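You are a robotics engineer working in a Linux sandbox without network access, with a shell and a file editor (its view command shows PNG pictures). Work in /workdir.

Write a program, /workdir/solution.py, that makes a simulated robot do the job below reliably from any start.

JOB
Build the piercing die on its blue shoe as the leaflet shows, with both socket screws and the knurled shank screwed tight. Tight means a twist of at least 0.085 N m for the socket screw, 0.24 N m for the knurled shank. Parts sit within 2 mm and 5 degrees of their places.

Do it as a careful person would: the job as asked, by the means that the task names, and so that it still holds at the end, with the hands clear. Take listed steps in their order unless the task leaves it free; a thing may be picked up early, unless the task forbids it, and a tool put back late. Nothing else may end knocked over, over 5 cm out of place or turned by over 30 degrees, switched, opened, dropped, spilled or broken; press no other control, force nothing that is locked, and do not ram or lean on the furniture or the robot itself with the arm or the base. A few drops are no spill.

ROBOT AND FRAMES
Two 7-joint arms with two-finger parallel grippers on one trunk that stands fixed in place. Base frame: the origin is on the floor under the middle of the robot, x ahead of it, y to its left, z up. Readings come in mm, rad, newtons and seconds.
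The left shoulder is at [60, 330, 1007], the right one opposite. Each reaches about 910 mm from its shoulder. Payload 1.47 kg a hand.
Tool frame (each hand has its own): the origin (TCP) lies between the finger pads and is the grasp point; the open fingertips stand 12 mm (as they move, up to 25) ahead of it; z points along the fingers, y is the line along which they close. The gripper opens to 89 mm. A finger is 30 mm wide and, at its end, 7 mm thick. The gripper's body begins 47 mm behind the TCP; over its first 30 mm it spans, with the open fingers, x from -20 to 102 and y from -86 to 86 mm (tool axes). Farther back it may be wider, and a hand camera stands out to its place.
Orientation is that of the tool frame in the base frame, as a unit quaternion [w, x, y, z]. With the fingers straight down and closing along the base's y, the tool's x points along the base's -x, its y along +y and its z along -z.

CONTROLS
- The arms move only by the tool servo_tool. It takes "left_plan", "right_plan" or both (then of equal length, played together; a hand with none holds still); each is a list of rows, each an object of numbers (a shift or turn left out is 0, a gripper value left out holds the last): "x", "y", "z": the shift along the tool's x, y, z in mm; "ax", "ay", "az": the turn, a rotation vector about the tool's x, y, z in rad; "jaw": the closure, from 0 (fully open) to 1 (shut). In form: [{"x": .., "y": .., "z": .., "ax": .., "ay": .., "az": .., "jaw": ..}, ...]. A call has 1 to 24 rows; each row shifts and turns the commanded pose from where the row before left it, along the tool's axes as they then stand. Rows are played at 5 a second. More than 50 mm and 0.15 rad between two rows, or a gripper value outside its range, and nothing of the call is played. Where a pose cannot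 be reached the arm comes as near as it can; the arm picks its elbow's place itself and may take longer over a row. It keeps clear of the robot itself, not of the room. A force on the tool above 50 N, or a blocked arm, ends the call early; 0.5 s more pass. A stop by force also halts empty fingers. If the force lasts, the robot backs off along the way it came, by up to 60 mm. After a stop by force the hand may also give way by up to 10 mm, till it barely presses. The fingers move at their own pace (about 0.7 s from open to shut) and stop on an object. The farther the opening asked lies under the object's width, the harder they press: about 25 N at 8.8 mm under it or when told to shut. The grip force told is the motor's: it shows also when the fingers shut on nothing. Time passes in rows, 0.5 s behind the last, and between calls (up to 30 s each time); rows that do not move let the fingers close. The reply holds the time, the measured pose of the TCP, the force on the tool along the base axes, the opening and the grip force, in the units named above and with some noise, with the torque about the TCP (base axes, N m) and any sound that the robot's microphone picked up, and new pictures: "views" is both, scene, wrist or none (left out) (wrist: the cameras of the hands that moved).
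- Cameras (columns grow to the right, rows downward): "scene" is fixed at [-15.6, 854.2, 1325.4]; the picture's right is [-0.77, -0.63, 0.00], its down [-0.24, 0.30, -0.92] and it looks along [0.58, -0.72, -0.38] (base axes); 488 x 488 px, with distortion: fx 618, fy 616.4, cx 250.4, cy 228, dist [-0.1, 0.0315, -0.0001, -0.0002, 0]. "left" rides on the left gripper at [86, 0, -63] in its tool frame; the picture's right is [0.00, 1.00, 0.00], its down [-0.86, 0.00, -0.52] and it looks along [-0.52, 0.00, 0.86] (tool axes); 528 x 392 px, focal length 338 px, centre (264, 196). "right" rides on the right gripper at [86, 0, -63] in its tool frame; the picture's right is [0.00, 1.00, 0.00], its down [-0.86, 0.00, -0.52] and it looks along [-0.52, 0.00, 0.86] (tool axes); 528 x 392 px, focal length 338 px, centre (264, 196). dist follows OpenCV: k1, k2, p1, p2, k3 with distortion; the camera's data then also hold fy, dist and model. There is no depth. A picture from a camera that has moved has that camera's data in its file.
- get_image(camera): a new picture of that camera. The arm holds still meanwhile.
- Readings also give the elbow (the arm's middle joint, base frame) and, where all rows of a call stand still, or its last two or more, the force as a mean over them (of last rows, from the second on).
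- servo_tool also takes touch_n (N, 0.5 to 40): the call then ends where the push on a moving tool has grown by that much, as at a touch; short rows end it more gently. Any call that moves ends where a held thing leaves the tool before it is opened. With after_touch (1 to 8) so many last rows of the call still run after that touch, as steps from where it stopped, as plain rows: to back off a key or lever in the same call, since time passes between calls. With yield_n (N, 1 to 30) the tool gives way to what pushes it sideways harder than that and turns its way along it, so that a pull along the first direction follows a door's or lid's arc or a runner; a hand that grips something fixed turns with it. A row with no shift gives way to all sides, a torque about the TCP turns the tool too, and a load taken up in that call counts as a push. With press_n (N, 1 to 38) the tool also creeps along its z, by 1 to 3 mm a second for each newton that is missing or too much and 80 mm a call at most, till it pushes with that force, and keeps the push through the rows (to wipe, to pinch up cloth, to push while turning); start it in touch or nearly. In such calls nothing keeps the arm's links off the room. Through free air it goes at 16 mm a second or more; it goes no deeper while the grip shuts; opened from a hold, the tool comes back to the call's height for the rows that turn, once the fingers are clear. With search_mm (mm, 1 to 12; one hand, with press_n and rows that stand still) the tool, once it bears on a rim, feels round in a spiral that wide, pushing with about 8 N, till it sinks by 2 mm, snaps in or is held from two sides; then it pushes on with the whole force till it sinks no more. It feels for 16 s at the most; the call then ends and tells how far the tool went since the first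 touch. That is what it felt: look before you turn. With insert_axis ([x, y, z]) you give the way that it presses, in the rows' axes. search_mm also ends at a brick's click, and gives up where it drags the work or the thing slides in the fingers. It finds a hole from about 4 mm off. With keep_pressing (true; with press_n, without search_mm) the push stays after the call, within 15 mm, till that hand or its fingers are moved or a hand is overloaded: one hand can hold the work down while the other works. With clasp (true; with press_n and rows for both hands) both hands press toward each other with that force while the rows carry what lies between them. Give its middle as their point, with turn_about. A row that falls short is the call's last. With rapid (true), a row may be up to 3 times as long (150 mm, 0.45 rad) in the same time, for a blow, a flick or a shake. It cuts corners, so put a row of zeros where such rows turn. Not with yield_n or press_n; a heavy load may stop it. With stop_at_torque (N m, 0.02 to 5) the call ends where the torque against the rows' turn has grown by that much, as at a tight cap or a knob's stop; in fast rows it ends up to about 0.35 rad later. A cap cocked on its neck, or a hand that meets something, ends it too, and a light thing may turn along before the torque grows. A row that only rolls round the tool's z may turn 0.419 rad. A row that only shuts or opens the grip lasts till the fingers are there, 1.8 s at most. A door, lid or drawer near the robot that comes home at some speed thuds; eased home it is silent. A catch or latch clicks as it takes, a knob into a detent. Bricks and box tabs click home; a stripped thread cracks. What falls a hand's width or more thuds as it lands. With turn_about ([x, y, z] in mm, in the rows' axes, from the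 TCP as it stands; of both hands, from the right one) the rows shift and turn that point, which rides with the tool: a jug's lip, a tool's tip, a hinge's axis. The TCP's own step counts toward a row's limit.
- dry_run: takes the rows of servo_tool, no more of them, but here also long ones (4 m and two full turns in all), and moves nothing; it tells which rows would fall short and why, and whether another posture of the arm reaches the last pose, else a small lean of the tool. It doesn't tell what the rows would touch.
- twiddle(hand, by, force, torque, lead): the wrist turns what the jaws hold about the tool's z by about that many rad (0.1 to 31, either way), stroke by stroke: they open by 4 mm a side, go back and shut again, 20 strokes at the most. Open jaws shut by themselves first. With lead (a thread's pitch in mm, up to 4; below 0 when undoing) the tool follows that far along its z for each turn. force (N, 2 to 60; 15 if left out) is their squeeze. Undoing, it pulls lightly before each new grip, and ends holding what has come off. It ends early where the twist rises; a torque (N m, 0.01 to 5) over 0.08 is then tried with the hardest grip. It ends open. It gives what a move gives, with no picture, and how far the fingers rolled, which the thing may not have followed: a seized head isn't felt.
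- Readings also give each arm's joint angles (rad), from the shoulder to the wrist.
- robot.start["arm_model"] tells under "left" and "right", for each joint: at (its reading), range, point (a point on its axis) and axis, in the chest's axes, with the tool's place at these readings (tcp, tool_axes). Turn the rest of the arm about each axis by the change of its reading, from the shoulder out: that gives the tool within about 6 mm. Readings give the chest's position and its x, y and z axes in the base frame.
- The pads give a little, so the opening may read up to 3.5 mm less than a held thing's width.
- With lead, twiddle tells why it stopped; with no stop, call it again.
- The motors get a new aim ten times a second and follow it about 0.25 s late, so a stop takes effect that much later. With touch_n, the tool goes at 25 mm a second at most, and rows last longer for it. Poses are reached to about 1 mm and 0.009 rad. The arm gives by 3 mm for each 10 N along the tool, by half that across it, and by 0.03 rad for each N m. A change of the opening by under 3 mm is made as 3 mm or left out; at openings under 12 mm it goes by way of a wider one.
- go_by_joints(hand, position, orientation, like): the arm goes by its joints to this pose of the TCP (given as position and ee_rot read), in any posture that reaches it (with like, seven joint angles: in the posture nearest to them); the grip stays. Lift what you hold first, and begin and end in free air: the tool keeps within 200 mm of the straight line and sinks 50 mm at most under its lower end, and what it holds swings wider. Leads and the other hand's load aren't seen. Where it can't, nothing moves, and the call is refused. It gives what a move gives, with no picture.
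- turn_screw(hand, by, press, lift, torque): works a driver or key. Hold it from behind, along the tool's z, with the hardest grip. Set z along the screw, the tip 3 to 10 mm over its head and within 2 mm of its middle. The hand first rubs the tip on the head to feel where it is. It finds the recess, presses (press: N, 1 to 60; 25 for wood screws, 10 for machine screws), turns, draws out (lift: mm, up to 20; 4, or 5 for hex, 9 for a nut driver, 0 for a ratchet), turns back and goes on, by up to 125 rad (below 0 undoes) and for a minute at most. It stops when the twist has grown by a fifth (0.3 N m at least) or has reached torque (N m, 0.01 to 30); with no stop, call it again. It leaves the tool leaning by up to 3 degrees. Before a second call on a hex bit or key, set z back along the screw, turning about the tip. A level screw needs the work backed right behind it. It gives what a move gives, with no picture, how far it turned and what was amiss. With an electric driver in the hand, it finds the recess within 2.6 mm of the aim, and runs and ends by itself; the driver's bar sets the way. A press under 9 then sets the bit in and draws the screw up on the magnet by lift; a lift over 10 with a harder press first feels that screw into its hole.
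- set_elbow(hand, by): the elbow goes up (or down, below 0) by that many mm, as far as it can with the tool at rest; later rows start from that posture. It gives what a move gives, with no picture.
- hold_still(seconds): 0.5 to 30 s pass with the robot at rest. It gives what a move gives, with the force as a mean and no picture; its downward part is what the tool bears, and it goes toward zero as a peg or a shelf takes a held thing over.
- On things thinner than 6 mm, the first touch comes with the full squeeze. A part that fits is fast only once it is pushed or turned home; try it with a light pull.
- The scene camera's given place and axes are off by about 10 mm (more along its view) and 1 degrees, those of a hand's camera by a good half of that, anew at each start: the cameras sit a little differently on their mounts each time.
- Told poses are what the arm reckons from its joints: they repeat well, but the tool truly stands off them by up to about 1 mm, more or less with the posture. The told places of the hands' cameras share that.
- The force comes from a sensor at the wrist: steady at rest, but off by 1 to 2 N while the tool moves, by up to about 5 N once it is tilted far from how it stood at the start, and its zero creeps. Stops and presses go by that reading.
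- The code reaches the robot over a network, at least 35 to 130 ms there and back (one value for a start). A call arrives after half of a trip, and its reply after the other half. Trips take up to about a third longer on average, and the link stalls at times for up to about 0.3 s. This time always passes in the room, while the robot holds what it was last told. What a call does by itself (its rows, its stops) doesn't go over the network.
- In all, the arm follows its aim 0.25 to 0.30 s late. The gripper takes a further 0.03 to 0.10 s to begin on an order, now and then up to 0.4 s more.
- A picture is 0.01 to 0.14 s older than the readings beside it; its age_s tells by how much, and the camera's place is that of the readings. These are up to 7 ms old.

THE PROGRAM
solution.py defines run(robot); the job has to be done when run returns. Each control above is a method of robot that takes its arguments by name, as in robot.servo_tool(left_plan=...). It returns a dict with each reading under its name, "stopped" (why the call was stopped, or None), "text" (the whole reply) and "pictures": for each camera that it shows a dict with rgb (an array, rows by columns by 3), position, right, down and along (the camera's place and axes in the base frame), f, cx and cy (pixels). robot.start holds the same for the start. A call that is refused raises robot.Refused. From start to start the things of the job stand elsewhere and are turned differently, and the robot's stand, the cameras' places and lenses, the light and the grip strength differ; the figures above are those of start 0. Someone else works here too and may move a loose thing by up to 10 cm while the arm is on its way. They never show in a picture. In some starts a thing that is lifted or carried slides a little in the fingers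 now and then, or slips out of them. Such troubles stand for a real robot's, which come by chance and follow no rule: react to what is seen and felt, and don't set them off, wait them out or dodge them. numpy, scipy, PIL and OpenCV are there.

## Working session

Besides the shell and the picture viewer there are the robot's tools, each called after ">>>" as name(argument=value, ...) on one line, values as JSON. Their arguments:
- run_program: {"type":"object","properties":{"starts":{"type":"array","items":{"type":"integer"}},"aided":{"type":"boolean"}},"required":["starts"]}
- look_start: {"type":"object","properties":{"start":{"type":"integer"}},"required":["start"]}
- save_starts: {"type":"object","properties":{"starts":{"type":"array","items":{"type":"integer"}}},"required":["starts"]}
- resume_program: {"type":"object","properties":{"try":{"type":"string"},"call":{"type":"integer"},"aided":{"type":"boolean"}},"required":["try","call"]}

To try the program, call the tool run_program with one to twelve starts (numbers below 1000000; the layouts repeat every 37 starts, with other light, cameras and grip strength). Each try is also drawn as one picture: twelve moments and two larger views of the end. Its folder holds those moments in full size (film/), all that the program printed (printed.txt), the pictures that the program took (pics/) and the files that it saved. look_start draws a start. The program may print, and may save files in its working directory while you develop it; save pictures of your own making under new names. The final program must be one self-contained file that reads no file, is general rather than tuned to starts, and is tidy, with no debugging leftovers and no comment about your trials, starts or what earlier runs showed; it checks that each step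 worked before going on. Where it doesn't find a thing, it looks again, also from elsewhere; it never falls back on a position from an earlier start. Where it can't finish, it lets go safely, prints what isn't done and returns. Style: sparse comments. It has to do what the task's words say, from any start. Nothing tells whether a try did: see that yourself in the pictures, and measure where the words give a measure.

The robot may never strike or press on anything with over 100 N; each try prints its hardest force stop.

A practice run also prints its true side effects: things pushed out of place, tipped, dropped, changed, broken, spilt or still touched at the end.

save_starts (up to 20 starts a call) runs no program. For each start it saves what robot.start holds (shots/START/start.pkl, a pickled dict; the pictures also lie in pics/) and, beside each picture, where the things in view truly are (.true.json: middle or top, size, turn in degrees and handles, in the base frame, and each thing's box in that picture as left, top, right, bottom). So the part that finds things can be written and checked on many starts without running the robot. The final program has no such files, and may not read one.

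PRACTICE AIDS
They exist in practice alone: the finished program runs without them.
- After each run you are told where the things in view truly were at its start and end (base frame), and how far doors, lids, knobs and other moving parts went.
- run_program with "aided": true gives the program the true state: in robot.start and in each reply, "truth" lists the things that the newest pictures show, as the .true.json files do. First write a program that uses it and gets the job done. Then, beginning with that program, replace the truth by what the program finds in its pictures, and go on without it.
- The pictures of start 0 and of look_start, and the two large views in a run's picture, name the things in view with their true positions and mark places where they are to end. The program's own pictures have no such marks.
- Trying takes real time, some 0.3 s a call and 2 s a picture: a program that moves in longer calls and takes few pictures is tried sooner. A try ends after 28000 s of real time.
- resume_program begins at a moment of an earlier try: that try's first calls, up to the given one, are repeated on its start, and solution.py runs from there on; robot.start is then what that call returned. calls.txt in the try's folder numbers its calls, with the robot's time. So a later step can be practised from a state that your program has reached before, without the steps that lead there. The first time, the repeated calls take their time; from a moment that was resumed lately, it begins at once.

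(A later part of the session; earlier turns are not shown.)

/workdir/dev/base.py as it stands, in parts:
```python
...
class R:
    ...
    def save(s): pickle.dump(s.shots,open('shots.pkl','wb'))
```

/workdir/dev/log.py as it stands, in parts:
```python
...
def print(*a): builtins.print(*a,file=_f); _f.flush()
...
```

```bash
cd /workdir/runs; grep " tow \|REST\|TROUBLE\|\* " 037_start*/log.txt | cut -c1-150; sort -n /tmp/off_v15.txt | sed 's/ cpu.*//' > /tmp/a1; sed 's/ cpu.*//' /tmp/off_before.txt > /tmp/a0; wc -l /tmp/a1; diff /tmp/a0 /tmp/a1 | grep '^[<>]' | sort -s -k2,2n; grep -o "^[0-9]* \|cpu.*" /tmp/off_v15.txt | paste - - | sort -k3n | tail -4
```

```text
037_start107/log.txt:  18    54 tow backing plate -1 10 4 19 [ 846.76 -182.03  753.3 ] -71 
037_start107/log.txt:  27   100 tow backing plate 1 10 34 41 [ 761.57 -459.47  740.3 ] -118 
037_start107/log.txt:  40   147 REST [  3.58 -17.02   0.  ] -159.31 0.74 
037_start144/log.txt:  18    55 tow backing plate -1 9.4 4 19 [ 846.92 -181.2   752.89] -70 
037_start144/log.txt:  27   101 tow backing plate 1 10 34 41 [ 764.36 -459.21  739.89] -117 
037_start144/log.txt:  40   147 REST [  2.92 -16.92   0.  ] -158.6 0.71 
037_start181/log.txt:  18    54 tow backing plate -1 10 4 19 [ 846.06 -182.04  751.99] -71 
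037_start181/log.txt:  27    98 tow backing plate 1 10 34 41 [ 761.45 -459.77  738.99] -118 
037_start181/log.txt:  40   142 REST [  4.97 -18.65   0.  ] -158.75 0.7 
037_start248/log.txt:  18    56 tow backing plate -1 10 6 19 [ 838.98 -196.83  752.77] -79 
037_start248/log.txt:  27   103 tow backing plate 1 10 34 39 [ 760.77 -483.79  739.77] -120 
037_start248/log.txt:  40   148 REST [  7.82 -42.5    0.  ] -167.12 0.72 
37 /tmp/a1
< 7 B  m=10.0 n=31 (array([ 4., 17.]), -14) | P  m=10.0 n=25 (array([ -5., -29.]), 14)
> 7 B  m=10.0 n=31 (array([ 4., 17.]), -14) | P  m=10.0 n=31 (array([ -4., -17.]), 14)
< 8 B  m=10.0 n=31 (array([-5.,  3.]), 0) | P  m=10.0 n=25 (array([ -5., -29.]), 14)
> 8 B  m=10.0 n=31 (array([-5.,  3.]), 0) | P  m=10.0 n=31 (array([ -4., -17.]), 14)
< 9 B PUSH10(-9.7)  m=10.0 n=31 (array([ 2., -6.]), 22) | P  m=10.0 n=25 (array([ -5., -29.]), 14)
> 9 B PUSH10(-9.7)  m=10.0 n=31 (array([ 2., -6.]), 22) | P  m=10.0 n=31 (array([ -4., -17.]), 14)
< 17 B  m=7.5 n=40 (array([27., 53.]), -45) | P  m=10.0 n=25 (array([ -5., -29.]), 14)
> 17 B  m=7.5 n=40 (array([27., 53.]), -45) | P  m=10.0 n=31 (array([ -4., -17.]), 14)
< 24 B  m=10.0 n=22 (array([-2.,  1.]), 0) | P  m=10.0 n=25 (array([ -5., -29.]), 14)
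> 24 B  m=10.0 n=22 (array([-2.,  1.]), 0) | P  m=10.0 n=28 (array([ -4., -17.]), 14)
< 26 B PUSH4(2.8)  m=10.0 n=37 (array([ 8., 21.]), -28) | P  m=10.0 n=28 (array([11.,  7.]), -10)
> 26 B PUSH6(2.8)  m=9.9 n=31 (array([2., 8.]), -14) | P  m=10.0 n=28 (array([11.,  7.]), -10)
< 30 B  m=9.8 n=25 (array([0., 0.]), 0) | P  m=10.0 n=34 (array([-14., -31.]), 28)
> 30 B  m=9.8 n=25 (array([0., 0.]), 0) | P  m=8.3 n=31 (array([ -5., -29.]), 14)
< 31 B  m=10.0 n=22 (array([-2.,  1.]), 0) | P  m=10.0 n=28 (array([ -5., -29.]), 14)
> 31 B  m=10.0 n=22 (array([-2.,  1.]), 0) | P  m=10.0 n=34 (array([ -4., -17.]), 14)
< 32 B  m=10.0 n=31 (array([ 5., 29.]), -14) | P  m=10.0 n=22 (array([ 2., -1.]), 0)
> 32 B  m=10.0 n=40 (array([ 4., 17.]), -14) | P  m=10.0 n=22 (array([ 2., -1.]), 0)
< 33 B PUSH4(6.7)  m=10.0 n=25 (array([13., 38.]), -45) | P  m=10.0 n=25 (array([  3., -19.]), 0)
> 33 B PUSH4(5.8)  m=9.2 n=37 (array([-2., 18.]), -14) | P  m=10.0 n=25 (array([  3., -19.]), 0)
21 	cpu 35
9 	cpu 36
6 	cpu 40
5 	cpu 82
```

```bash
cd /workdir/dev; python3 clean.py /workdir/solution.py && cd /workdir && python3 -m py_compile solution.py; rm -rf __pycache__; cp solution.py dev/final_v15.py; awk 'length>120' solution.py | wc -l; diff dev/final_v14.py solution.py; for s in 113 114 118 119 120 128 135 137 141 142 143 440; do ls -d runs/*_start$s 2>/dev/null; done
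```

```text
0
1822a1823,1833
>     @staticmethod
>     def roll_risk(plate, path, bar):
>         """The cost of a drag that takes the plate off the bar sideways, which may roll the rest over.
>         The plate hardly turns during the hard push."""
>         along, point, aside = plate.R[:, 0], plate.at(bar, 0, 0), 0.0
>         for k, (before, hole) in enumerate(zip(path, path[1:])):
>             along = unit(190 * along + (hole - before) * (k > 6))
>             if level(hole - point) @ along < HOLE + PLATE_END:
>                 aside = max(aside, abs(np.cross(along, hole - point)[2]))
>         return np.clip((aside - 30) / 2.5, 0, 6)
> 
1850c1861
<         best = (-np.inf, -np.inf, None, None)
---
>         best, good = (-np.inf, -np.inf, None, None), False
1852c1863
<             if margin + bonus <= best[0] + best[1] or best[0] > 9:
---
>             if margin + bonus <= best[0] + best[1] or good:
1863a1875,1876
>             risk = self.roll_risk(plate, path, first_bar) if rest and end > 0 else 0
>             bonus -= risk if margin > 3 else 6
1867c1880
<                 best = (margin, bonus, poses, last)
---
>                 best, good = (margin, bonus, poses, last), margin > 9 and not risk
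```

>>> run_program(starts=[113,114,118,119,120,128,135,137,141,142,143,440])

```text
start 113: the program ran to its end; ended at 1006 s after 411 calls; force stops 0; side effects: none; picture: runs/038_start113/film.png
truly, at the start (base frame, mm): die block middle [588.0, 187.0, 747.0], turned -80.0 degrees; stripper bridge middle [598.0, -313.0, 746.0], turned -93.0 degrees; punch plate middle [874.0, 59.0, 758.0], turned -91.0 degrees; backing plate middle [836.0, -220.0, 757.0], turned -79.0 degrees; guide pillar middle [750.0, 236.0, 796.0], turned -92.0 degrees; die spring middle [615.0, 43.0, 765.0], turned -57.0 degrees; die bush middle [620.0, -31.0, 747.0], turned -60.0 degrees; piercing punch middle [666.0, -261.0, 765.0], turned -92.0 degrees; guide pillar middle [748.0, 156.0, 796.0], turned -92.0 degrees; die spring middle [549.0, -149.0, 765.0], turned -61.0 degrees; die bush middle [657.0, -192.0, 747.0], turned -101.0 degrees; piercing punch middle [665.0, -306.0, 765.0], turned -92.0 degrees; socket screw middle [663.0, -351.0, 765.0], turned -92.0 degrees; socket screw middle [723.0, -353.0, 765.0], turned -92.0 degrees; hex key middle [726.0, -278.0, 802.0], turned -92.0 degrees; pin block middle [695.0, -307.0, 767.0], turned -92.0 degrees
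truly, at the end (base frame, mm): die block middle [710.0, -50.0, 769.0], turned -90.0 degrees; stripper bridge middle [710.0, -50.0, 783.0], turned 91.0 degrees; punch plate middle [710.0, -50.0, 817.0], turned -90.0 degrees; backing plate middle [710.0, -50.0, 826.0], turned -90.0 degrees; guide pillar middle [710.0, 35.0, 796.0], turned -90.0 degrees; die spring middle [711.0, -135.0, 787.0], turned -58.0 degrees; guide pillar middle [710.0, -135.0, 796.0], turned -102.0 degrees; die spring middle [710.0, 35.0, 787.0], turned -62.0 degrees; socket screw middle [722.0, -4.0, 776.0], turned -93.0 degrees; knurled shank middle [710.0, -50.0, 848.0], turned -93.0 degrees; hex key middle [725.0, -278.0, 802.0], turned -93.0 degrees; pin block middle [718.0, 197.0, 751.0], turned -92.0 degrees; pin block middle [693.0, -306.0, 767.0], turned -93.0 degrees; die shoe middle [710.0, -50.0, 751.0], turned -90.0 degrees

start 114: the program ran to its end; ended at 937 s after 387 calls; force stops 0; side effects: none; picture: runs/038_start114/film.png
truly, at the start (base frame, mm): die block middle [553.0, 158.0, 747.0], turned -75.0 degrees; stripper bridge middle [565.0, -271.0, 746.0], turned -100.0 degrees; punch plate middle [821.0, 77.0, 758.0], turned -93.0 degrees; backing plate middle [858.0, -197.0, 757.0], turned -92.0 degrees; guide pillar middle [718.0, 251.0, 796.0], turned -78.0 degrees; die spring middle [626.0, 38.0, 765.0], turned -80.0 degrees; steel dowel middle [658.0, 244.0, 768.0], turned -78.0 degrees; die bush middle [625.0, -25.0, 747.0], turned -60.0 degrees; piercing punch middle [670.0, -264.0, 765.0], turned -96.0 degrees; guide pillar middle [734.0, 172.0, 796.0], turned -78.0 degrees; die spring middle [530.0, -64.0, 765.0], turned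 -83.0 degrees; steel dowel middle [667.0, 199.0, 768.0], turned -78.0 degrees; die bush middle [579.0, -130.0, 747.0], turned -80.0 degrees; piercing punch middle [665.0, -309.0, 765.0], turned -96.0 degrees; socket screw middle [660.0, -354.0, 765.0], turned -96.0 degrees; socket screw middle [719.0, -360.0, 765.0], turned -96.0 degrees
truly, at the end (base frame, mm): die block middle [710.0, -50.0, 769.0], turned -90.0 degrees; stripper bridge middle [710.0, -49.0, 783.0], turned -90.0 degrees; punch plate middle [710.0, -50.0, 817.0], turned -90.0 degrees; backing plate middle [710.0, -50.0, 826.0], turned -90.0 degrees; guide pillar middle [710.0, 35.0, 796.0], turned -75.0 degrees; die spring middle [709.0, 36.0, 787.0], turned -78.0 degrees; guide pillar middle [710.0, -135.0, 796.0], turned -89.0 degrees; die spring middle [709.0, -135.0, 787.0], turned -81.0 degrees; knurled shank middle [710.0, -50.0, 848.0], turned -81.0 degrees; hex key middle [727.0, -286.0, 802.0], turned -96.0 degrees; pin block middle [697.0, 205.0, 751.0], turned -78.0 degrees; pin block middle [694.0, -312.0, 767.0], turned -96.0 degrees; die shoe middle [710.0, -50.0, 751.0], turned -90.0 degrees

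start 118: the program ran to its end; ended at 1537 s after 560 calls; force stops 1, the hardest at 50 N; side effects: none; picture: runs/038_start118/film.png
truly, at the start (base frame, mm): die block middle [574.0, 172.0, 747.0], turned -64.0 degrees; stripper bridge middle [580.0, -297.0, 746.0], turned -111.0 degrees; punch plate middle [849.0, 113.0, 758.0], turned -103.0 degrees; backing plate middle [861.0, -209.0, 757.0], turned -83.0 degrees; guide pillar middle [731.0, 232.0, 796.0], turned -83.0 degrees; die spring middle [531.0, -84.0, 765.0], turned -118.0 degrees; steel dowel middle [671.0, 230.0, 768.0], turned -83.0 degrees; die bush middle [570.0, 22.0, 747.0], turned -106.0 degrees; piercing punch middle [690.0, -233.0, 765.0], turned -73.0 degrees; guide pillar middle [740.0, 153.0, 796.0], turned -83.0 degrees; die spring middle [567.0, -161.0, 765.0], turned -98.0 degrees; steel dowel middle [676.0, 186.0, 768.0], turned -83.0 degrees; die bush middle [569.0, -14.0, 747.0], turned -67.0 degrees; piercing punch middle [703.0, -276.0, 765.0], turned -73.0 degrees; socket screw middle [774.0, -301.0, 765.0], turned -73.0 degrees; knurled shank middle [681.0, 141.0, 780.0], turned -83.0 degrees
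truly, at the end (base frame, mm): die block middle [706.0, -49.0, 769.0], turned -88.0 degrees; stripper bridge middle [706.0, -49.0, 783.0], turned -88.0 degrees; punch plate middle [704.0, -47.0, 806.0], turned -88.0 degrees; backing plate middle [706.0, -46.0, 823.0], turned -89.0 degrees; guide pillar middle [632.0, 39.0, 764.0], turned -83.0 degrees; die spring middle [708.0, -133.0, 788.0], turned -130.0 degrees; piercing punch middle [704.0, -29.0, 795.0], turned 36.0 degrees; guide pillar middle [708.0, -132.0, 796.0], turned -99.0 degrees; die spring middle [729.0, 27.0, 775.0], turned -97.0 degrees; piercing punch middle [706.0, -67.0, 795.0], turned -77.0 degrees; knurled shank middle [681.0, 141.0, 780.0], turned -84.0 degrees; hex key middle [751.0, -231.0, 802.0], turned -74.0 degrees; pin block middle [706.0, 189.0, 751.0], turned -84.0 degrees; pin block middle [730.0, -267.0, 767.0], turned -74.0 degrees; die shoe middle [706.0, -49.0, 751.0], turned -88.0 degrees
Trying again: the right arm was stopped on its way.
Trying again: the punch slipped out of the fingers.
Trying again: the right arm was stopped on its way.
Trying again: the backing plate is not in its seat.
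Trying again: the backing plate is not in its seat.
Trying again: the backing plate cannot be brought within reach.
Trying again: the backing plate is not in its seat.
Stopped: the backing plate is not in its seat. Not done: backing plate, shank.

start 119: the program ran to its end; ended at 996 s after 407 calls; force stops 0; side effects: none; picture: runs/038_start119/film.png
truly, at the start (base frame, mm): die block middle [537.0, 86.0, 747.0], turned -89.0 degrees; stripper bridge middle [578.0, -236.0, 746.0], turned -54.0 degrees; punch plate middle [866.0, 53.0, 758.0], turned -103.0 degrees; backing plate middle [817.0, -202.0, 757.0], turned -82.0 degrees; guide pillar middle [706.0, 213.0, 796.0], turned -71.0 degrees; die spring middle [620.0, 47.0, 765.0], turned -85.0 degrees; steel dowel middle [647.0, 198.0, 768.0], turned -71.0 degrees; die bush middle [617.0, -2.0, 747.0], turned -64.0 degrees; piercing punch middle [668.0, -225.0, 765.0], turned -90.0 degrees; guide pillar middle [732.0, 138.0, 796.0], turned -71.0 degrees; die spring middle [540.0, -83.0, 765.0], turned -108.0 degrees; steel dowel middle [662.0, 156.0, 768.0], turned -71.0 degrees; die bush middle [634.0, -113.0, 747.0], turned -67.0 degrees; piercing punch middle [669.0, -270.0, 765.0], turned -90.0 degrees; socket screw middle [669.0, -315.0, 765.0], turned -90.0 degrees; socket screw middle [729.0, -315.0, 765.0], turned -90.0 degrees
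truly, at the end (base frame, mm): die block middle [710.0, -50.0, 769.0], turned -89.0 degrees; stripper bridge middle [710.0, -50.0, 783.0], turned 91.0 degrees; punch plate middle [710.0, -49.0, 817.0], turned -91.0 degrees; backing plate middle [710.0, -50.0, 826.0], turned -91.0 degrees; guide pillar middle [711.0, 35.0, 796.0], turned -80.0 degrees; die spring middle [710.0, 35.0, 787.0], turned -87.0 degrees; guide pillar middle [709.0, -135.0, 796.0], turned -92.0 degrees; die spring middle [709.0, -135.0, 787.0], turned -122.0 degrees; steel dowel middle [722.0, -96.0, 768.0], turned -78.0 degrees; socket screw middle [721.0, -4.0, 776.0], turned -90.0 degrees; knurled shank middle [710.0, -49.0, 848.0], turned -79.0 degrees; hex key middle [729.0, -240.0, 802.0], turned -90.0 degrees; pin block middle [690.0, 165.0, 751.0], turned -71.0 degrees; pin block middle [699.0, -270.0, 767.0], turned -90.0 degrees; die shoe middle [710.0, -50.0, 751.0], turned -90.0 degrees; plate rest middle [818.0, -207.0, 746.0], turned -82.0 degrees

start 120: the program ran to its end; ended at 1274 s after 523 calls; force stops 0; side effects: none; picture: runs/038_start120/film.png
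truly, at the start (base frame, mm): die block middle [569.0, 170.0, 747.0], turned -92.0 degrees; stripper bridge middle [576.0, -280.0, 746.0], turned -77.0 degrees; punch plate middle [876.0, 94.0, 758.0], turned -99.0 degrees; backing plate middle [844.0, -174.0, 757.0], turned -98.0 degrees; guide pillar middle [717.0, 265.0, 796.0], turned -76.0 degrees; die spring middle [607.0, 24.0, 765.0], turned -119.0 degrees; steel dowel middle [657.0, 256.0, 768.0], turned -76.0 degrees; die bush middle [602.0, -152.0, 747.0], turned -119.0 degrees; piercing punch middle [676.0, -272.0, 765.0], turned -88.0 degrees; guide pillar middle [736.0, 188.0, 796.0], turned -76.0 degrees; die spring middle [662.0, -195.0, 765.0], turned -98.0 degrees; steel dowel middle [668.0, 212.0, 768.0], turned -76.0 degrees; die bush middle [604.0, -113.0, 747.0], turned -77.0 degrees; piercing punch middle [677.0, -317.0, 765.0], turned -88.0 degrees; socket screw middle [679.0, -362.0, 765.0], turned -88.0 degrees; socket screw middle [739.0, -360.0, 765.0], turned -88.0 degrees
truly, at the end (base frame, mm): die block middle [709.0, -50.0, 769.0], turned -90.0 degrees; stripper bridge middle [710.0, -50.0, 783.0], turned 90.0 degrees; punch plate middle [710.0, -51.0, 817.0], turned -89.0 degrees; backing plate middle [711.0, -51.0, 826.0], turned -89.0 degrees; guide pillar middle [710.0, 35.0, 796.0], turned -78.0 degrees; die spring middle [710.0, 35.0, 787.0], turned -120.0 degrees; guide pillar middle [711.0, -135.0, 796.0], turned -88.0 degrees; die spring middle [710.0, -136.0, 787.0], turned -98.0 degrees; steel dowel middle [722.0, -96.0, 768.0], turned -78.0 degrees; socket screw middle [722.0, -4.0, 776.0], turned -100.0 degrees; knurled shank middle [710.0, -51.0, 848.0],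 turned -79.0 degrees; hex key middle [737.0, -285.0, 802.0], turned -88.0 degrees; pin block middle [697.0, 219.0, 751.0], turned -76.0 degrees; pin block middle [707.0, -316.0, 767.0], turned -88.0 degrees; die shoe middle [710.0, -50.0, 751.0], turned -90.0 degrees

start 128: the program ran to its end; ended at 1044 s after 426 calls; force stops 0; side effects: none; picture: runs/038_start128/film.png
truly, at the start (base frame, mm): die block middle [575.0, 206.0, 747.0], turned -76.0 degrees; stripper bridge middle [562.0, -279.0, 746.0], turned -64.0 degrees; punch plate middle [872.0, 82.0, 758.0], turned -100.0 degrees; backing plate middle [853.0, -161.0, 757.0], turned -61.0 degrees; guide pillar middle [737.0, 226.0, 796.0], turned -101.0 degrees; die spring middle [555.0, -34.0, 765.0], turned -69.0 degrees; steel dowel middle [679.0, 242.0, 768.0], turned -101.0 degrees; die bush middle [610.0, 36.0, 747.0], turned -60.0 degrees; piercing punch middle [673.0, -231.0, 765.0], turned -98.0 degrees; guide pillar middle [722.0, 147.0, 796.0], turned -101.0 degrees; die spring middle [556.0, -139.0, 765.0], turned -122.0 degrees; steel dowel middle [671.0, 197.0, 768.0], turned -101.0 degrees; die bush middle [633.0, -138.0, 747.0], turned -78.0 degrees; piercing punch middle [667.0, -275.0, 765.0], turned -98.0 degrees; socket screw middle [661.0, -320.0, 765.0], turned -98.0 degrees; socket screw middle [720.0, -328.0, 765.0], turned -98.0 degrees
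truly, at the end (base frame, mm): die block middle [710.0, -50.0, 769.0], turned -90.0 degrees; stripper bridge middle [710.0, -49.0, 783.0], turned 90.0 degrees; punch plate middle [710.0, -49.0, 817.0], turned -90.0 degrees; backing plate middle [710.0, -49.0, 826.0], turned 90.0 degrees; guide pillar middle [710.0, 36.0, 796.0], turned -104.0 degrees; die spring middle [711.0, 35.0, 787.0], turned -69.0 degrees; guide pillar middle [710.0, -134.0, 796.0], turned -120.0 degrees; die spring middle [711.0, -134.0, 787.0], turned -121.0 degrees; steel dowel middle [722.0, -95.0, 768.0], turned -101.0 degrees; socket screw middle [722.0, -3.0, 776.0], turned -112.0 degrees; knurled shank middle [710.0, -49.0, 848.0], turned -109.0 degrees; hex key middle [730.0, -254.0, 802.0], turned -98.0 degrees; pin block middle [700.0, 192.0, 751.0], turned -101.0 degrees; pin block middle [696.0, -279.0, 767.0], turned -98.0 degrees; die shoe middle [710.0, -49.0, 751.0], turned -90.0 degrees

start 135: the program ran to its end; ended at 1128 s after 476 calls; force stops 0; side effects: none; picture: runs/038_start135/film.png
truly, at the start (base frame, mm): die block middle [539.0, 173.0, 747.0], turned -86.0 degrees; stripper bridge middle [570.0, -247.0, 746.0], turned -86.0 degrees; punch plate middle [870.0, 53.0, 758.0], turned -99.0 degrees; backing plate middle [859.0, -181.0, 757.0], turned -106.0 degrees; guide pillar middle [713.0, 204.0, 796.0], turned -91.0 degrees; die spring middle [581.0, 72.0, 765.0], turned -83.0 degrees; steel dowel middle [653.0, 210.0, 768.0], turned -91.0 degrees; die bush middle [614.0, 20.0, 747.0], turned -117.0 degrees; piercing punch middle [655.0, -230.0, 765.0], turned -75.0 degrees; guide pillar middle [712.0, 124.0, 796.0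], turned -91.0 degrees; die spring middle [548.0, -136.0, 765.0], turned -58.0 degrees; steel dowel middle [652.0, 165.0, 768.0], turned -91.0 degrees; die bush middle [586.0, -62.0, 747.0], turned -114.0 degrees; piercing punch middle [666.0, -273.0, 765.0], turned -75.0 degrees; socket screw middle [678.0, -317.0, 765.0], turned -75.0 degrees; socket screw middle [736.0, -301.0, 765.0], turned -75.0 degrees
truly, at the end (base frame, mm): die block middle [710.0, -50.0, 769.0], turned -90.0 degrees; stripper bridge middle [710.0, -50.0, 783.0], turned -89.0 degrees; punch plate middle [710.0, -51.0, 817.0], turned -91.0 degrees; backing plate middle [710.0, -51.0, 826.0], turned -91.0 degrees; guide pillar middle [711.0, 35.0, 796.0], turned -86.0 degrees; die spring middle [710.0, 35.0, 787.0], turned -69.0 degrees; piercing punch middle [710.0, -32.0, 803.0], turned -80.0 degrees; guide pillar middle [709.0, -135.0, 796.0], turned -102.0 degrees; die spring middle [709.0, -136.0, 787.0], turned -73.0 degrees; piercing punch middle [710.0, -70.0, 803.0], turned -79.0 degrees; socket screw middle [722.0, -4.0, 776.0], turned -83.0 degrees; knurled shank middle [710.0, -51.0, 848.0], turned -95.0 degrees; hex key middle [716.0, -229.0, 802.0], turned -75.0 degrees; pin block middle [681.0, 164.0, 751.0], turned -91.0 degrees; pin block middle [695.0, -266.0, 767.0], turned -75.0 degrees; die shoe middle [710.0, -50.0, 751.0], turned -90.0 degrees

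start 137: the program ran to its end; ended at 1123 s after 450 calls; force stops 0; side effects: none; picture: runs/038_start137/film.png
truly, at the start (base frame, mm): die block middle [545.0, 149.0, 747.0], turned -78.0 degrees; stripper bridge middle [588.0, -288.0, 746.0], turned -76.0 degrees; punch plate middle [853.0, 89.0, 758.0], turned -89.0 degrees; backing plate middle [829.0, -147.0, 757.0], turned -79.0 degrees; guide pillar middle [754.0, 199.0, 796.0], turned -116.0 degrees; die spring middle [539.0, -77.0, 765.0], turned -69.0 degrees; steel dowel middle [702.0, 229.0, 768.0], turned -116.0 degrees; die bush middle [596.0, 6.0, 747.0], turned -54.0 degrees; piercing punch middle [683.0, -223.0, 765.0], turned -89.0 degrees; guide pillar middle [719.0, 127.0, 796.0], turned -116.0 degrees; die spring middle [557.0, -176.0, 765.0], turned -104.0 degrees; steel dowel middle [682.0, 189.0, 768.0], turned -116.0 degrees; die bush middle [612.0, -136.0, 747.0], turned -88.0 degrees; piercing punch middle [684.0, -268.0, 765.0], turned -89.0 degrees; socket screw middle [684.0, -313.0, 765.0], turned -89.0 degrees; socket screw middle [744.0, -313.0, 765.0], turned -89.0 degrees
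truly, at the end (base frame, mm): die block middle [710.0, -50.0, 769.0], turned -90.0 degrees; stripper bridge middle [710.0, -50.0, 783.0], turned 90.0 degrees; punch plate middle [709.0, -50.0, 817.0], turned -90.0 degrees; backing plate middle [709.0, -50.0, 826.0], turned -90.0 degrees; guide pillar middle [710.0, 35.0, 796.0], turned -120.0 degrees; die spring middle [710.0, -135.0, 787.0], turned -69.0 degrees; guide pillar middle [709.0, -135.0, 796.0], turned -135.0 degrees; die spring middle [710.0, 36.0, 787.0], turned -105.0 degrees; steel dowel middle [722.0, -96.0, 768.0], turned -123.0 degrees; socket screw middle [722.0, -4.0, 776.0], turned -92.0 degrees; knurled shank middle [709.0, -50.0, 848.0], turned -124.0 degrees; hex key middle [743.0, -238.0, 802.0], turned -89.0 degrees; pin block middle [709.0, 176.0, 751.0], turned -116.0 degrees; pin block middle [714.0, -268.0, 767.0], turned -89.0 degrees; die shoe middle [710.0, -50.0, 751.0], turned -90.0 degrees
Trying again: the backing plate slipped out of the fingers.

start 141: the program ran to its end; ended at 973 s after 401 calls; force stops 0; side effects: none; picture: runs/038_start141/film.png
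truly, at the start (base frame, mm): die block middle [566.0, 186.0, 747.0], turned -98.0 degrees; stripper bridge middle [556.0, -237.0, 746.0], turned -110.0 degrees; punch plate middle [859.0, 88.0, 758.0], turned -110.0 degrees; backing plate middle [851.0, -204.0, 757.0], turned -105.0 degrees; guide pillar middle [763.0, 240.0, 796.0], turned -93.0 degrees; die spring middle [561.0, 57.0, 765.0], turned -87.0 degrees; steel dowel middle [703.0, 248.0, 768.0], turned -93.0 degrees; die bush middle [599.0, -45.0, 747.0], turned -116.0 degrees; piercing punch middle [669.0, -261.0, 765.0], turned -88.0 degrees; guide pillar middle [759.0, 160.0, 796.0], turned -93.0 degrees; die spring middle [529.0, -113.0, 765.0], turned -88.0 degrees; steel dowel middle [701.0, 203.0, 768.0], turned -93.0 degrees; die bush middle [562.0, -74.0, 747.0], turned -104.0 degrees; piercing punch middle [670.0, -306.0, 765.0], turned -88.0 degrees; socket screw middle [672.0, -351.0, 765.0], turned -88.0 degrees; socket screw middle [732.0, -350.0, 765.0], turned -88.0 degrees
truly, at the end (base frame, mm): die block middle [710.0, -50.0, 769.0], turned -90.0 degrees; stripper bridge middle [710.0, -50.0, 783.0], turned -89.0 degrees; punch plate middle [709.0, -50.0, 817.0], turned -91.0 degrees; backing plate middle [710.0, -50.0, 826.0], turned -91.0 degrees; guide pillar middle [711.0, 35.0, 796.0], turned -90.0 degrees; die spring middle [710.0, 36.0, 787.0], turned -87.0 degrees; guide pillar middle [709.0, -135.0, 796.0], turned -104.0 degrees; die spring middle [709.0, -135.0, 787.0], turned -86.0 degrees; knurled shank middle [709.0, -50.0, 848.0], turned -92.0 degrees; hex key middle [730.0, -275.0, 802.0], turned -88.0 degrees; pin block middle [700.0, -306.0, 767.0], turned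 -88.0 degrees; pin block middle [727.0, 202.0, 751.0], turned -90.0 degrees; die shoe middle [710.0, -50.0, 751.0], turned -90.0 degrees

start 142: the program ran to its end; ended at 916 s after 385 calls; force stops 0; side effects: none; picture: runs/038_start142/film.png
truly, at the start (base frame, mm): die block middle [567.0, 139.0, 747.0], turned -105.0 degrees; stripper bridge middle [581.0, -313.0, 746.0], turned -73.0 degrees; punch plate middle [864.0, 95.0, 758.0], turned -105.0 degrees; backing plate middle [824.0, -220.0, 757.0], turned -103.0 degrees; guide pillar middle [716.0, 230.0, 796.0], turned -79.0 degrees; die spring middle [571.0, 27.0, 765.0], turned -99.0 degrees; steel dowel middle [656.0, 224.0, 768.0], turned -79.0 degrees; die bush middle [622.0, -37.0, 747.0], turned -64.0 degrees; piercing punch middle [665.0, -209.0, 765.0], turned -93.0 degrees; guide pillar middle [731.0, 152.0, 796.0], turned -79.0 degrees; die spring middle [543.0, -63.0, 765.0], turned -109.0 degrees; steel dowel middle [665.0, 180.0, 768.0], turned -79.0 degrees; die bush middle [586.0, -25.0, 747.0], turned -88.0 degrees; piercing punch middle [662.0, -254.0, 765.0], turned -93.0 degrees; socket screw middle [660.0, -299.0, 765.0], turned -93.0 degrees; socket screw middle [720.0, -302.0, 765.0], turned -93.0 degrees
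truly, at the end (base frame, mm): die block middle [710.0, -50.0, 769.0], turned -90.0 degrees; stripper bridge middle [710.0, -50.0, 783.0], turned 91.0 degrees; punch plate middle [710.0, -51.0, 817.0], turned -90.0 degrees; backing plate middle [710.0, -51.0, 826.0], turned -90.0 degrees; guide pillar middle [710.0, 34.0, 796.0], turned -76.0 degrees; die spring middle [710.0, -136.0, 787.0], turned -130.0 degrees; guide pillar middle [710.0, -136.0, 796.0], turned -88.0 degrees; die spring middle [710.0, 35.0, 787.0], turned -110.0 degrees; steel dowel middle [722.0, -96.0, 769.0], turned -78.0 degrees; socket screw middle [722.0, -4.0, 776.0], turned -99.0 degrees; knurled shank middle [710.0, -51.0, 848.0], turned -80.0 degrees; hex key middle [724.0, -227.0, 802.0], turned -93.0 degrees; pin block middle [694.0, 185.0, 751.0], turned -79.0 degrees; pin block middle [692.0, -256.0, 767.0], turned -93.0 degrees; die shoe middle [710.0, -50.0, 751.0], turned -90.0 degrees

start 143: the program ran to its end; ended at 938 s after 402 calls; force stops 0; side effects: none; picture: runs/038_start143/film.png
truly, at the start (base frame, mm): die block middle [574.0, 184.0, 747.0], turned -73.0 degrees; stripper bridge middle [569.0, -244.0, 746.0], turned -60.0 degrees; punch plate middle [849.0, 77.0, 758.0], turned -77.0 degrees; backing plate middle [859.0, -191.0, 757.0], turned -76.0 degrees; guide pillar middle [712.0, 249.0, 796.0], turned -86.0 degrees; die spring middle [527.0, -11.0, 765.0], turned -75.0 degrees; steel dowel middle [652.0, 250.0, 768.0], turned -86.0 degrees; die bush middle [628.0, -60.0, 747.0], turned -82.0 degrees; piercing punch middle [690.0, -216.0, 765.0], turned -89.0 degrees; guide pillar middle [717.0, 169.0, 796.0], turned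 -86.0 degrees; die spring middle [578.0, -147.0, 765.0], turned -103.0 degrees; steel dowel middle [655.0, 205.0, 768.0], turned -86.0 degrees; die bush middle [555.0, -103.0, 747.0], turned -99.0 degrees; piercing punch middle [691.0, -261.0, 765.0], turned -89.0 degrees; socket screw middle [692.0, -306.0, 765.0], turned -89.0 degrees; socket screw middle [752.0, -305.0, 765.0], turned -89.0 degrees
truly, at the end (base frame, mm): die block middle [710.0, -50.0, 769.0], turned -90.0 degrees; stripper bridge middle [710.0, -50.0, 783.0], turned 90.0 degrees; punch plate middle [710.0, -50.0, 817.0], turned -91.0 degrees; backing plate middle [710.0, -50.0, 826.0], turned -91.0 degrees; guide pillar middle [711.0, 35.0, 796.0], turned -91.0 degrees; die spring middle [709.0, -135.0, 787.0], turned -74.0 degrees; guide pillar middle [710.0, -135.0, 796.0], turned -104.0 degrees; die spring middle [710.0, 36.0, 787.0], turned -103.0 degrees; steel dowel middle [722.0, -96.0, 768.0], turned -89.0 degrees; socket screw middle [722.0, -4.0, 776.0], turned -93.0 degrees; knurled shank middle [710.0, -50.0, 848.0], turned -101.0 degrees; hex key middle [750.0, -230.0, 802.0], turned -89.0 degrees; pin block middle [685.0, 207.0, 751.0], turned -86.0 degrees; pin block middle [720.0, -260.0, 767.0], turned -89.0 degrees; die shoe middle [710.0, -50.0, 751.0], turned -90.0 degrees

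start 440: the program ran to its end; ended at 1064 s after 416 calls; force stops 0; side effects: none; picture: runs/038_start440/film.png
truly, at the start (base frame, mm): die block middle [580.0, 147.0, 747.0], turned -101.0 degrees; stripper bridge middle [583.0, -280.0, 746.0], turned -90.0 degrees; punch plate middle [849.0, 81.0, 758.0], turned -101.0 degrees; backing plate middle [837.0, -154.0, 757.0], turned -70.0 degrees; guide pillar middle [728.0, 272.0, 796.0], turned -73.0 degrees; die spring middle [546.0, 6.0, 765.0], turned -120.0 degrees; steel dowel middle [669.0, 260.0, 768.0], turned -73.0 degrees; die bush middle [628.0, -137.0, 747.0], turned -93.0 degrees; piercing punch middle [669.0, -233.0, 765.0], turned -101.0 degrees; guide pillar middle [751.0, 196.0, 796.0], turned -73.0 degrees; die spring middle [588.0, -169.0, 765.0], turned -105.0 degrees; steel dowel middle [682.0, 217.0, 768.0], turned -73.0 degrees; die bush middle [576.0, -73.0, 747.0], turned -63.0 degrees; piercing punch middle [660.0, -277.0, 765.0], turned -101.0 degrees; socket screw middle [652.0, -322.0, 765.0], turned -101.0 degrees; socket screw middle [711.0, -333.0, 765.0], turned -101.0 degrees
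truly, at the end (base frame, mm): die block middle [710.0, -50.0, 769.0], turned -90.0 degrees; stripper bridge middle [710.0, -49.0, 783.0], turned -90.0 degrees; punch plate middle [710.0, -50.0, 817.0], turned -91.0 degrees; backing plate middle [710.0, -50.0, 826.0], turned -91.0 degrees; guide pillar middle [711.0, 35.0, 796.0], turned -77.0 degrees; die spring middle [710.0, 35.0, 787.0], turned -121.0 degrees; guide pillar middle [709.0, -135.0, 796.0], turned -91.0 degrees; die spring middle [710.0, -134.0, 787.0], turned -111.0 degrees; knurled shank middle [710.0, -50.0, 848.0], turned -80.0 degrees; hex key middle [725.0, -259.0, 802.0], turned -101.0 degrees; pin block middle [690.0, -283.0, 767.0], turned -101.0 degrees; pin block middle [711.0, 225.0, 751.0], turned -73.0 degrees; die shoe middle [710.0, -50.0, 751.0], turned -90.0 degrees
```

```bash
cd /workdir; cmp solution.py runs/038_start440/solution.py && echo same; cd runs; python3 - <<'E'
from PIL import Image, ImageDraw
import glob
im=Image.new('RGB',(4*400,3*330))
for i,s in enumerate((113,114,118,119,120,128,135,137,141,142,143,440)):
    f=sorted(glob.glob(f'038_start{s}/film/*.png'))[-1]
    a=Image.open(f).convert('RGB'); w,h=a.size
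    a=a.crop((int(w*.18),int(h*.27),int(w*.82),int(h*.27)+int(w*.64*330/400))).resize((400,330),Image.LANCZOS).point(lambda v:int(255*(v/255)**0.7)); ImageDraw.Draw(a).text((4,4),str(s),fill=(255,255,0)); im.paste(a,((i%4)*400,(i//4)*330))
im.save('/tmp/c.png')
fs=[f for f in sorted(glob.glob('038_start118/pics/*.png')) if 255<=int(f.split('/')[-1][:3])<=440]
print(len(fs)); fs=fs[::max(1,len(fs)//30)][:35]
im=Image.new('RGB',(5*320,7*238))
for i,f in enumerate(fs):
    a=Image.open(f).convert('RGB').resize((320,238)).point(lambda v:int(255*(v/255)**0.7)); ImageDraw.Draw(a).text((4,4),f.split('/')[-1][:-4],fill=(255,255,0)); im.paste(a,((i%5)*320,(i//5)*238))
im.save('/tmp/a.png')
E
```

```text
same
52
```

View /tmp/c.png

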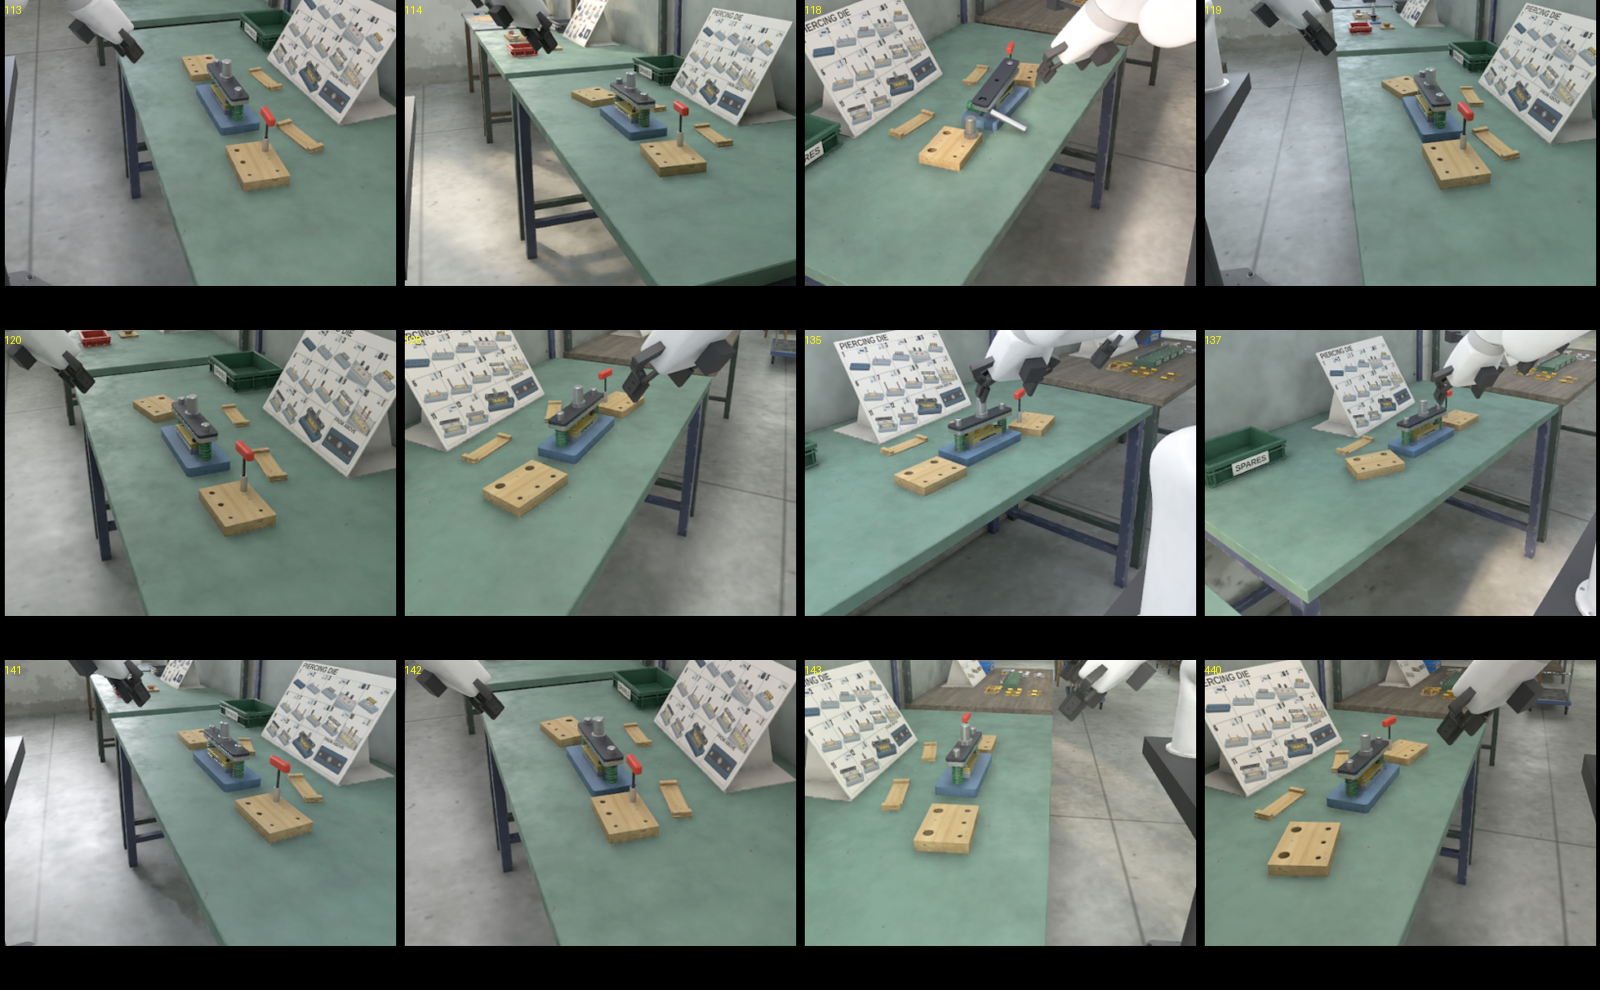

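View /tmp/a.png

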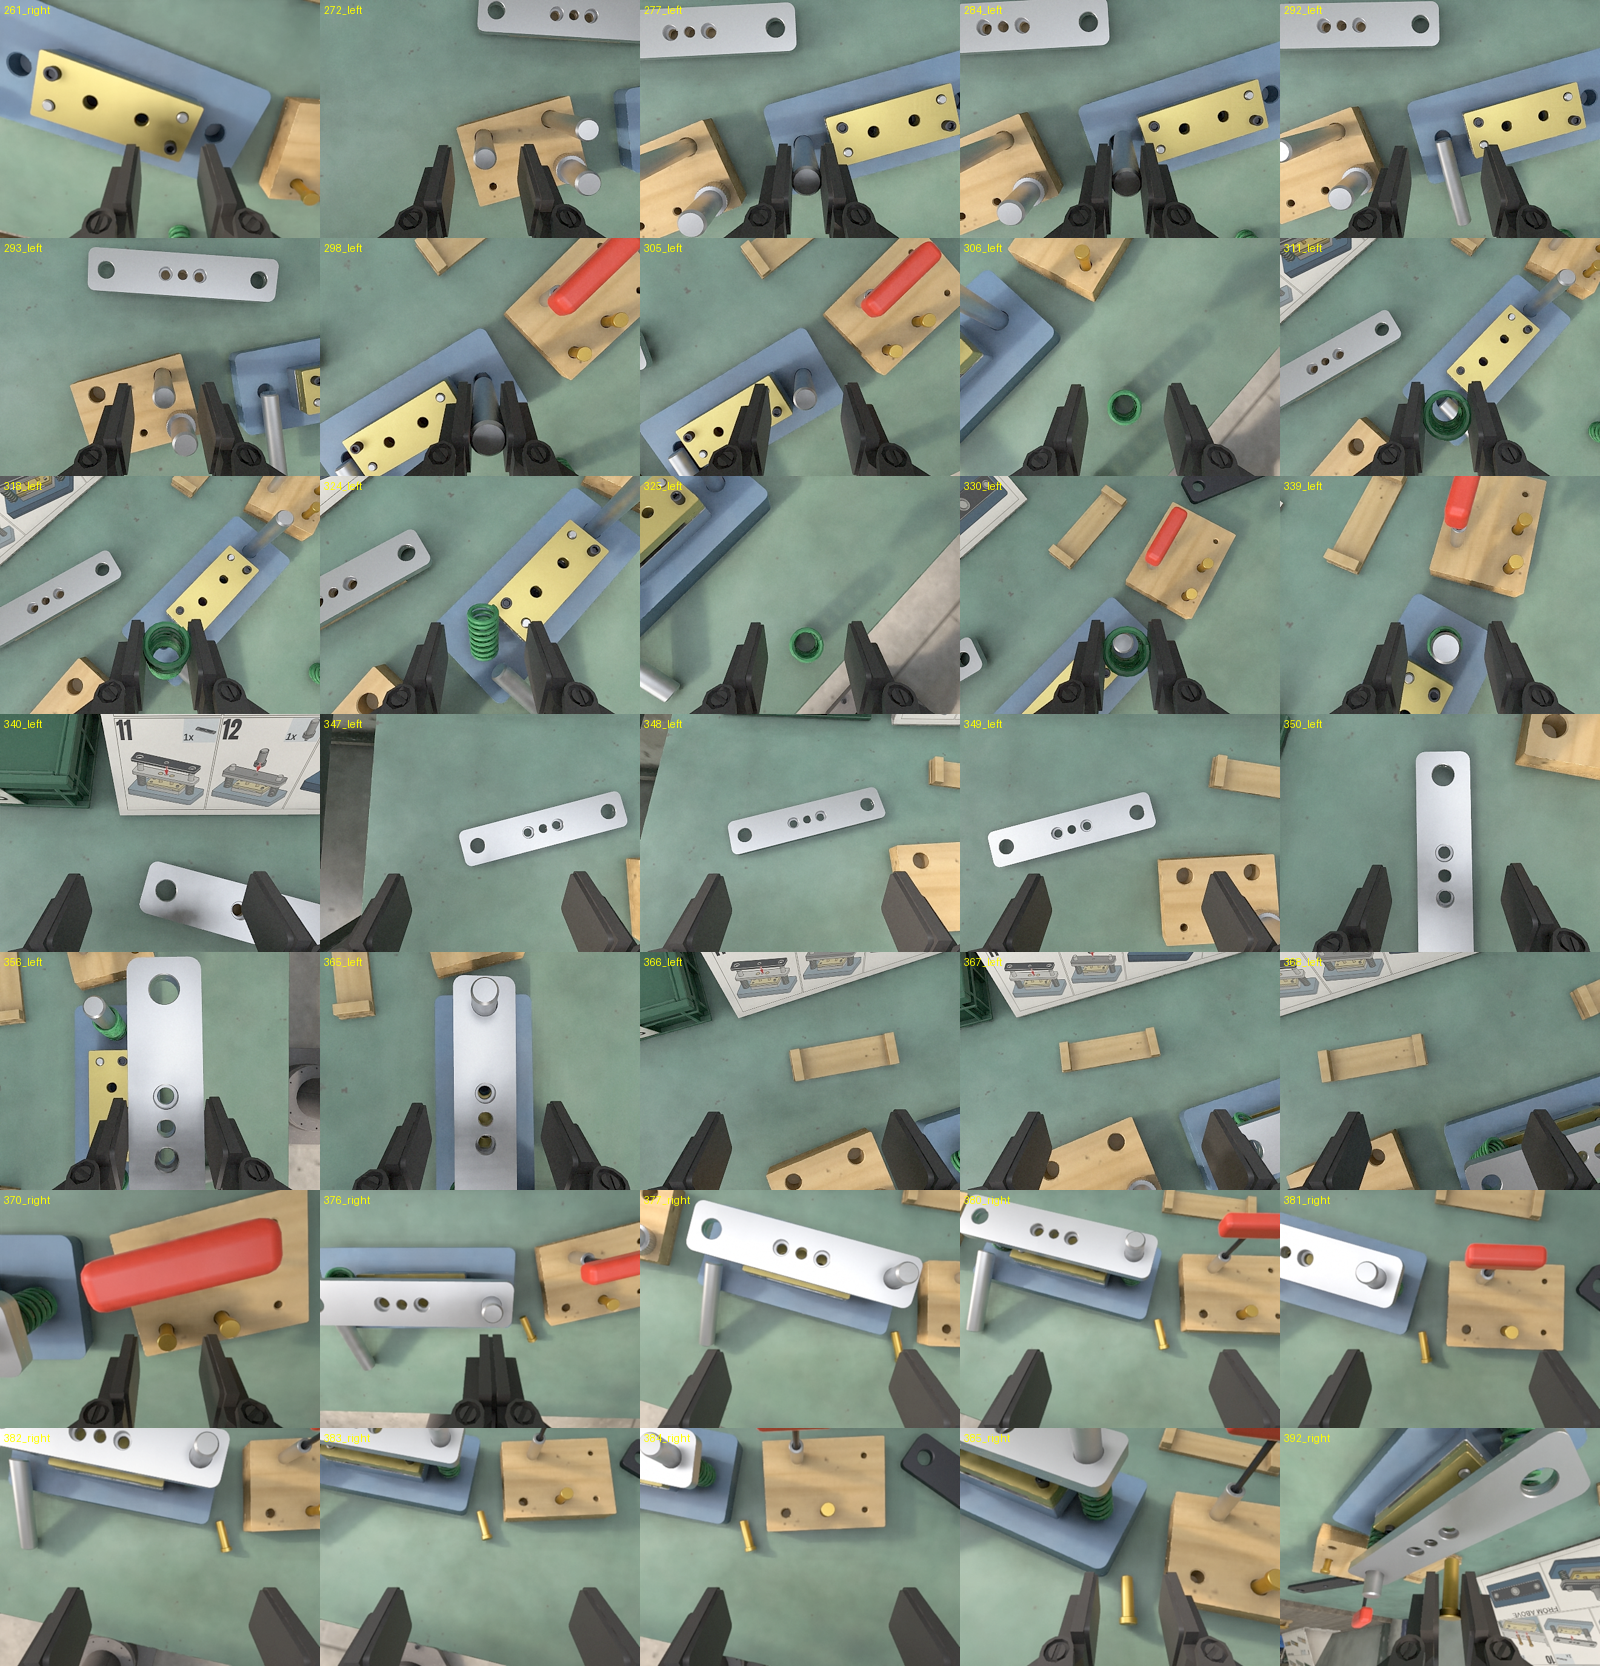

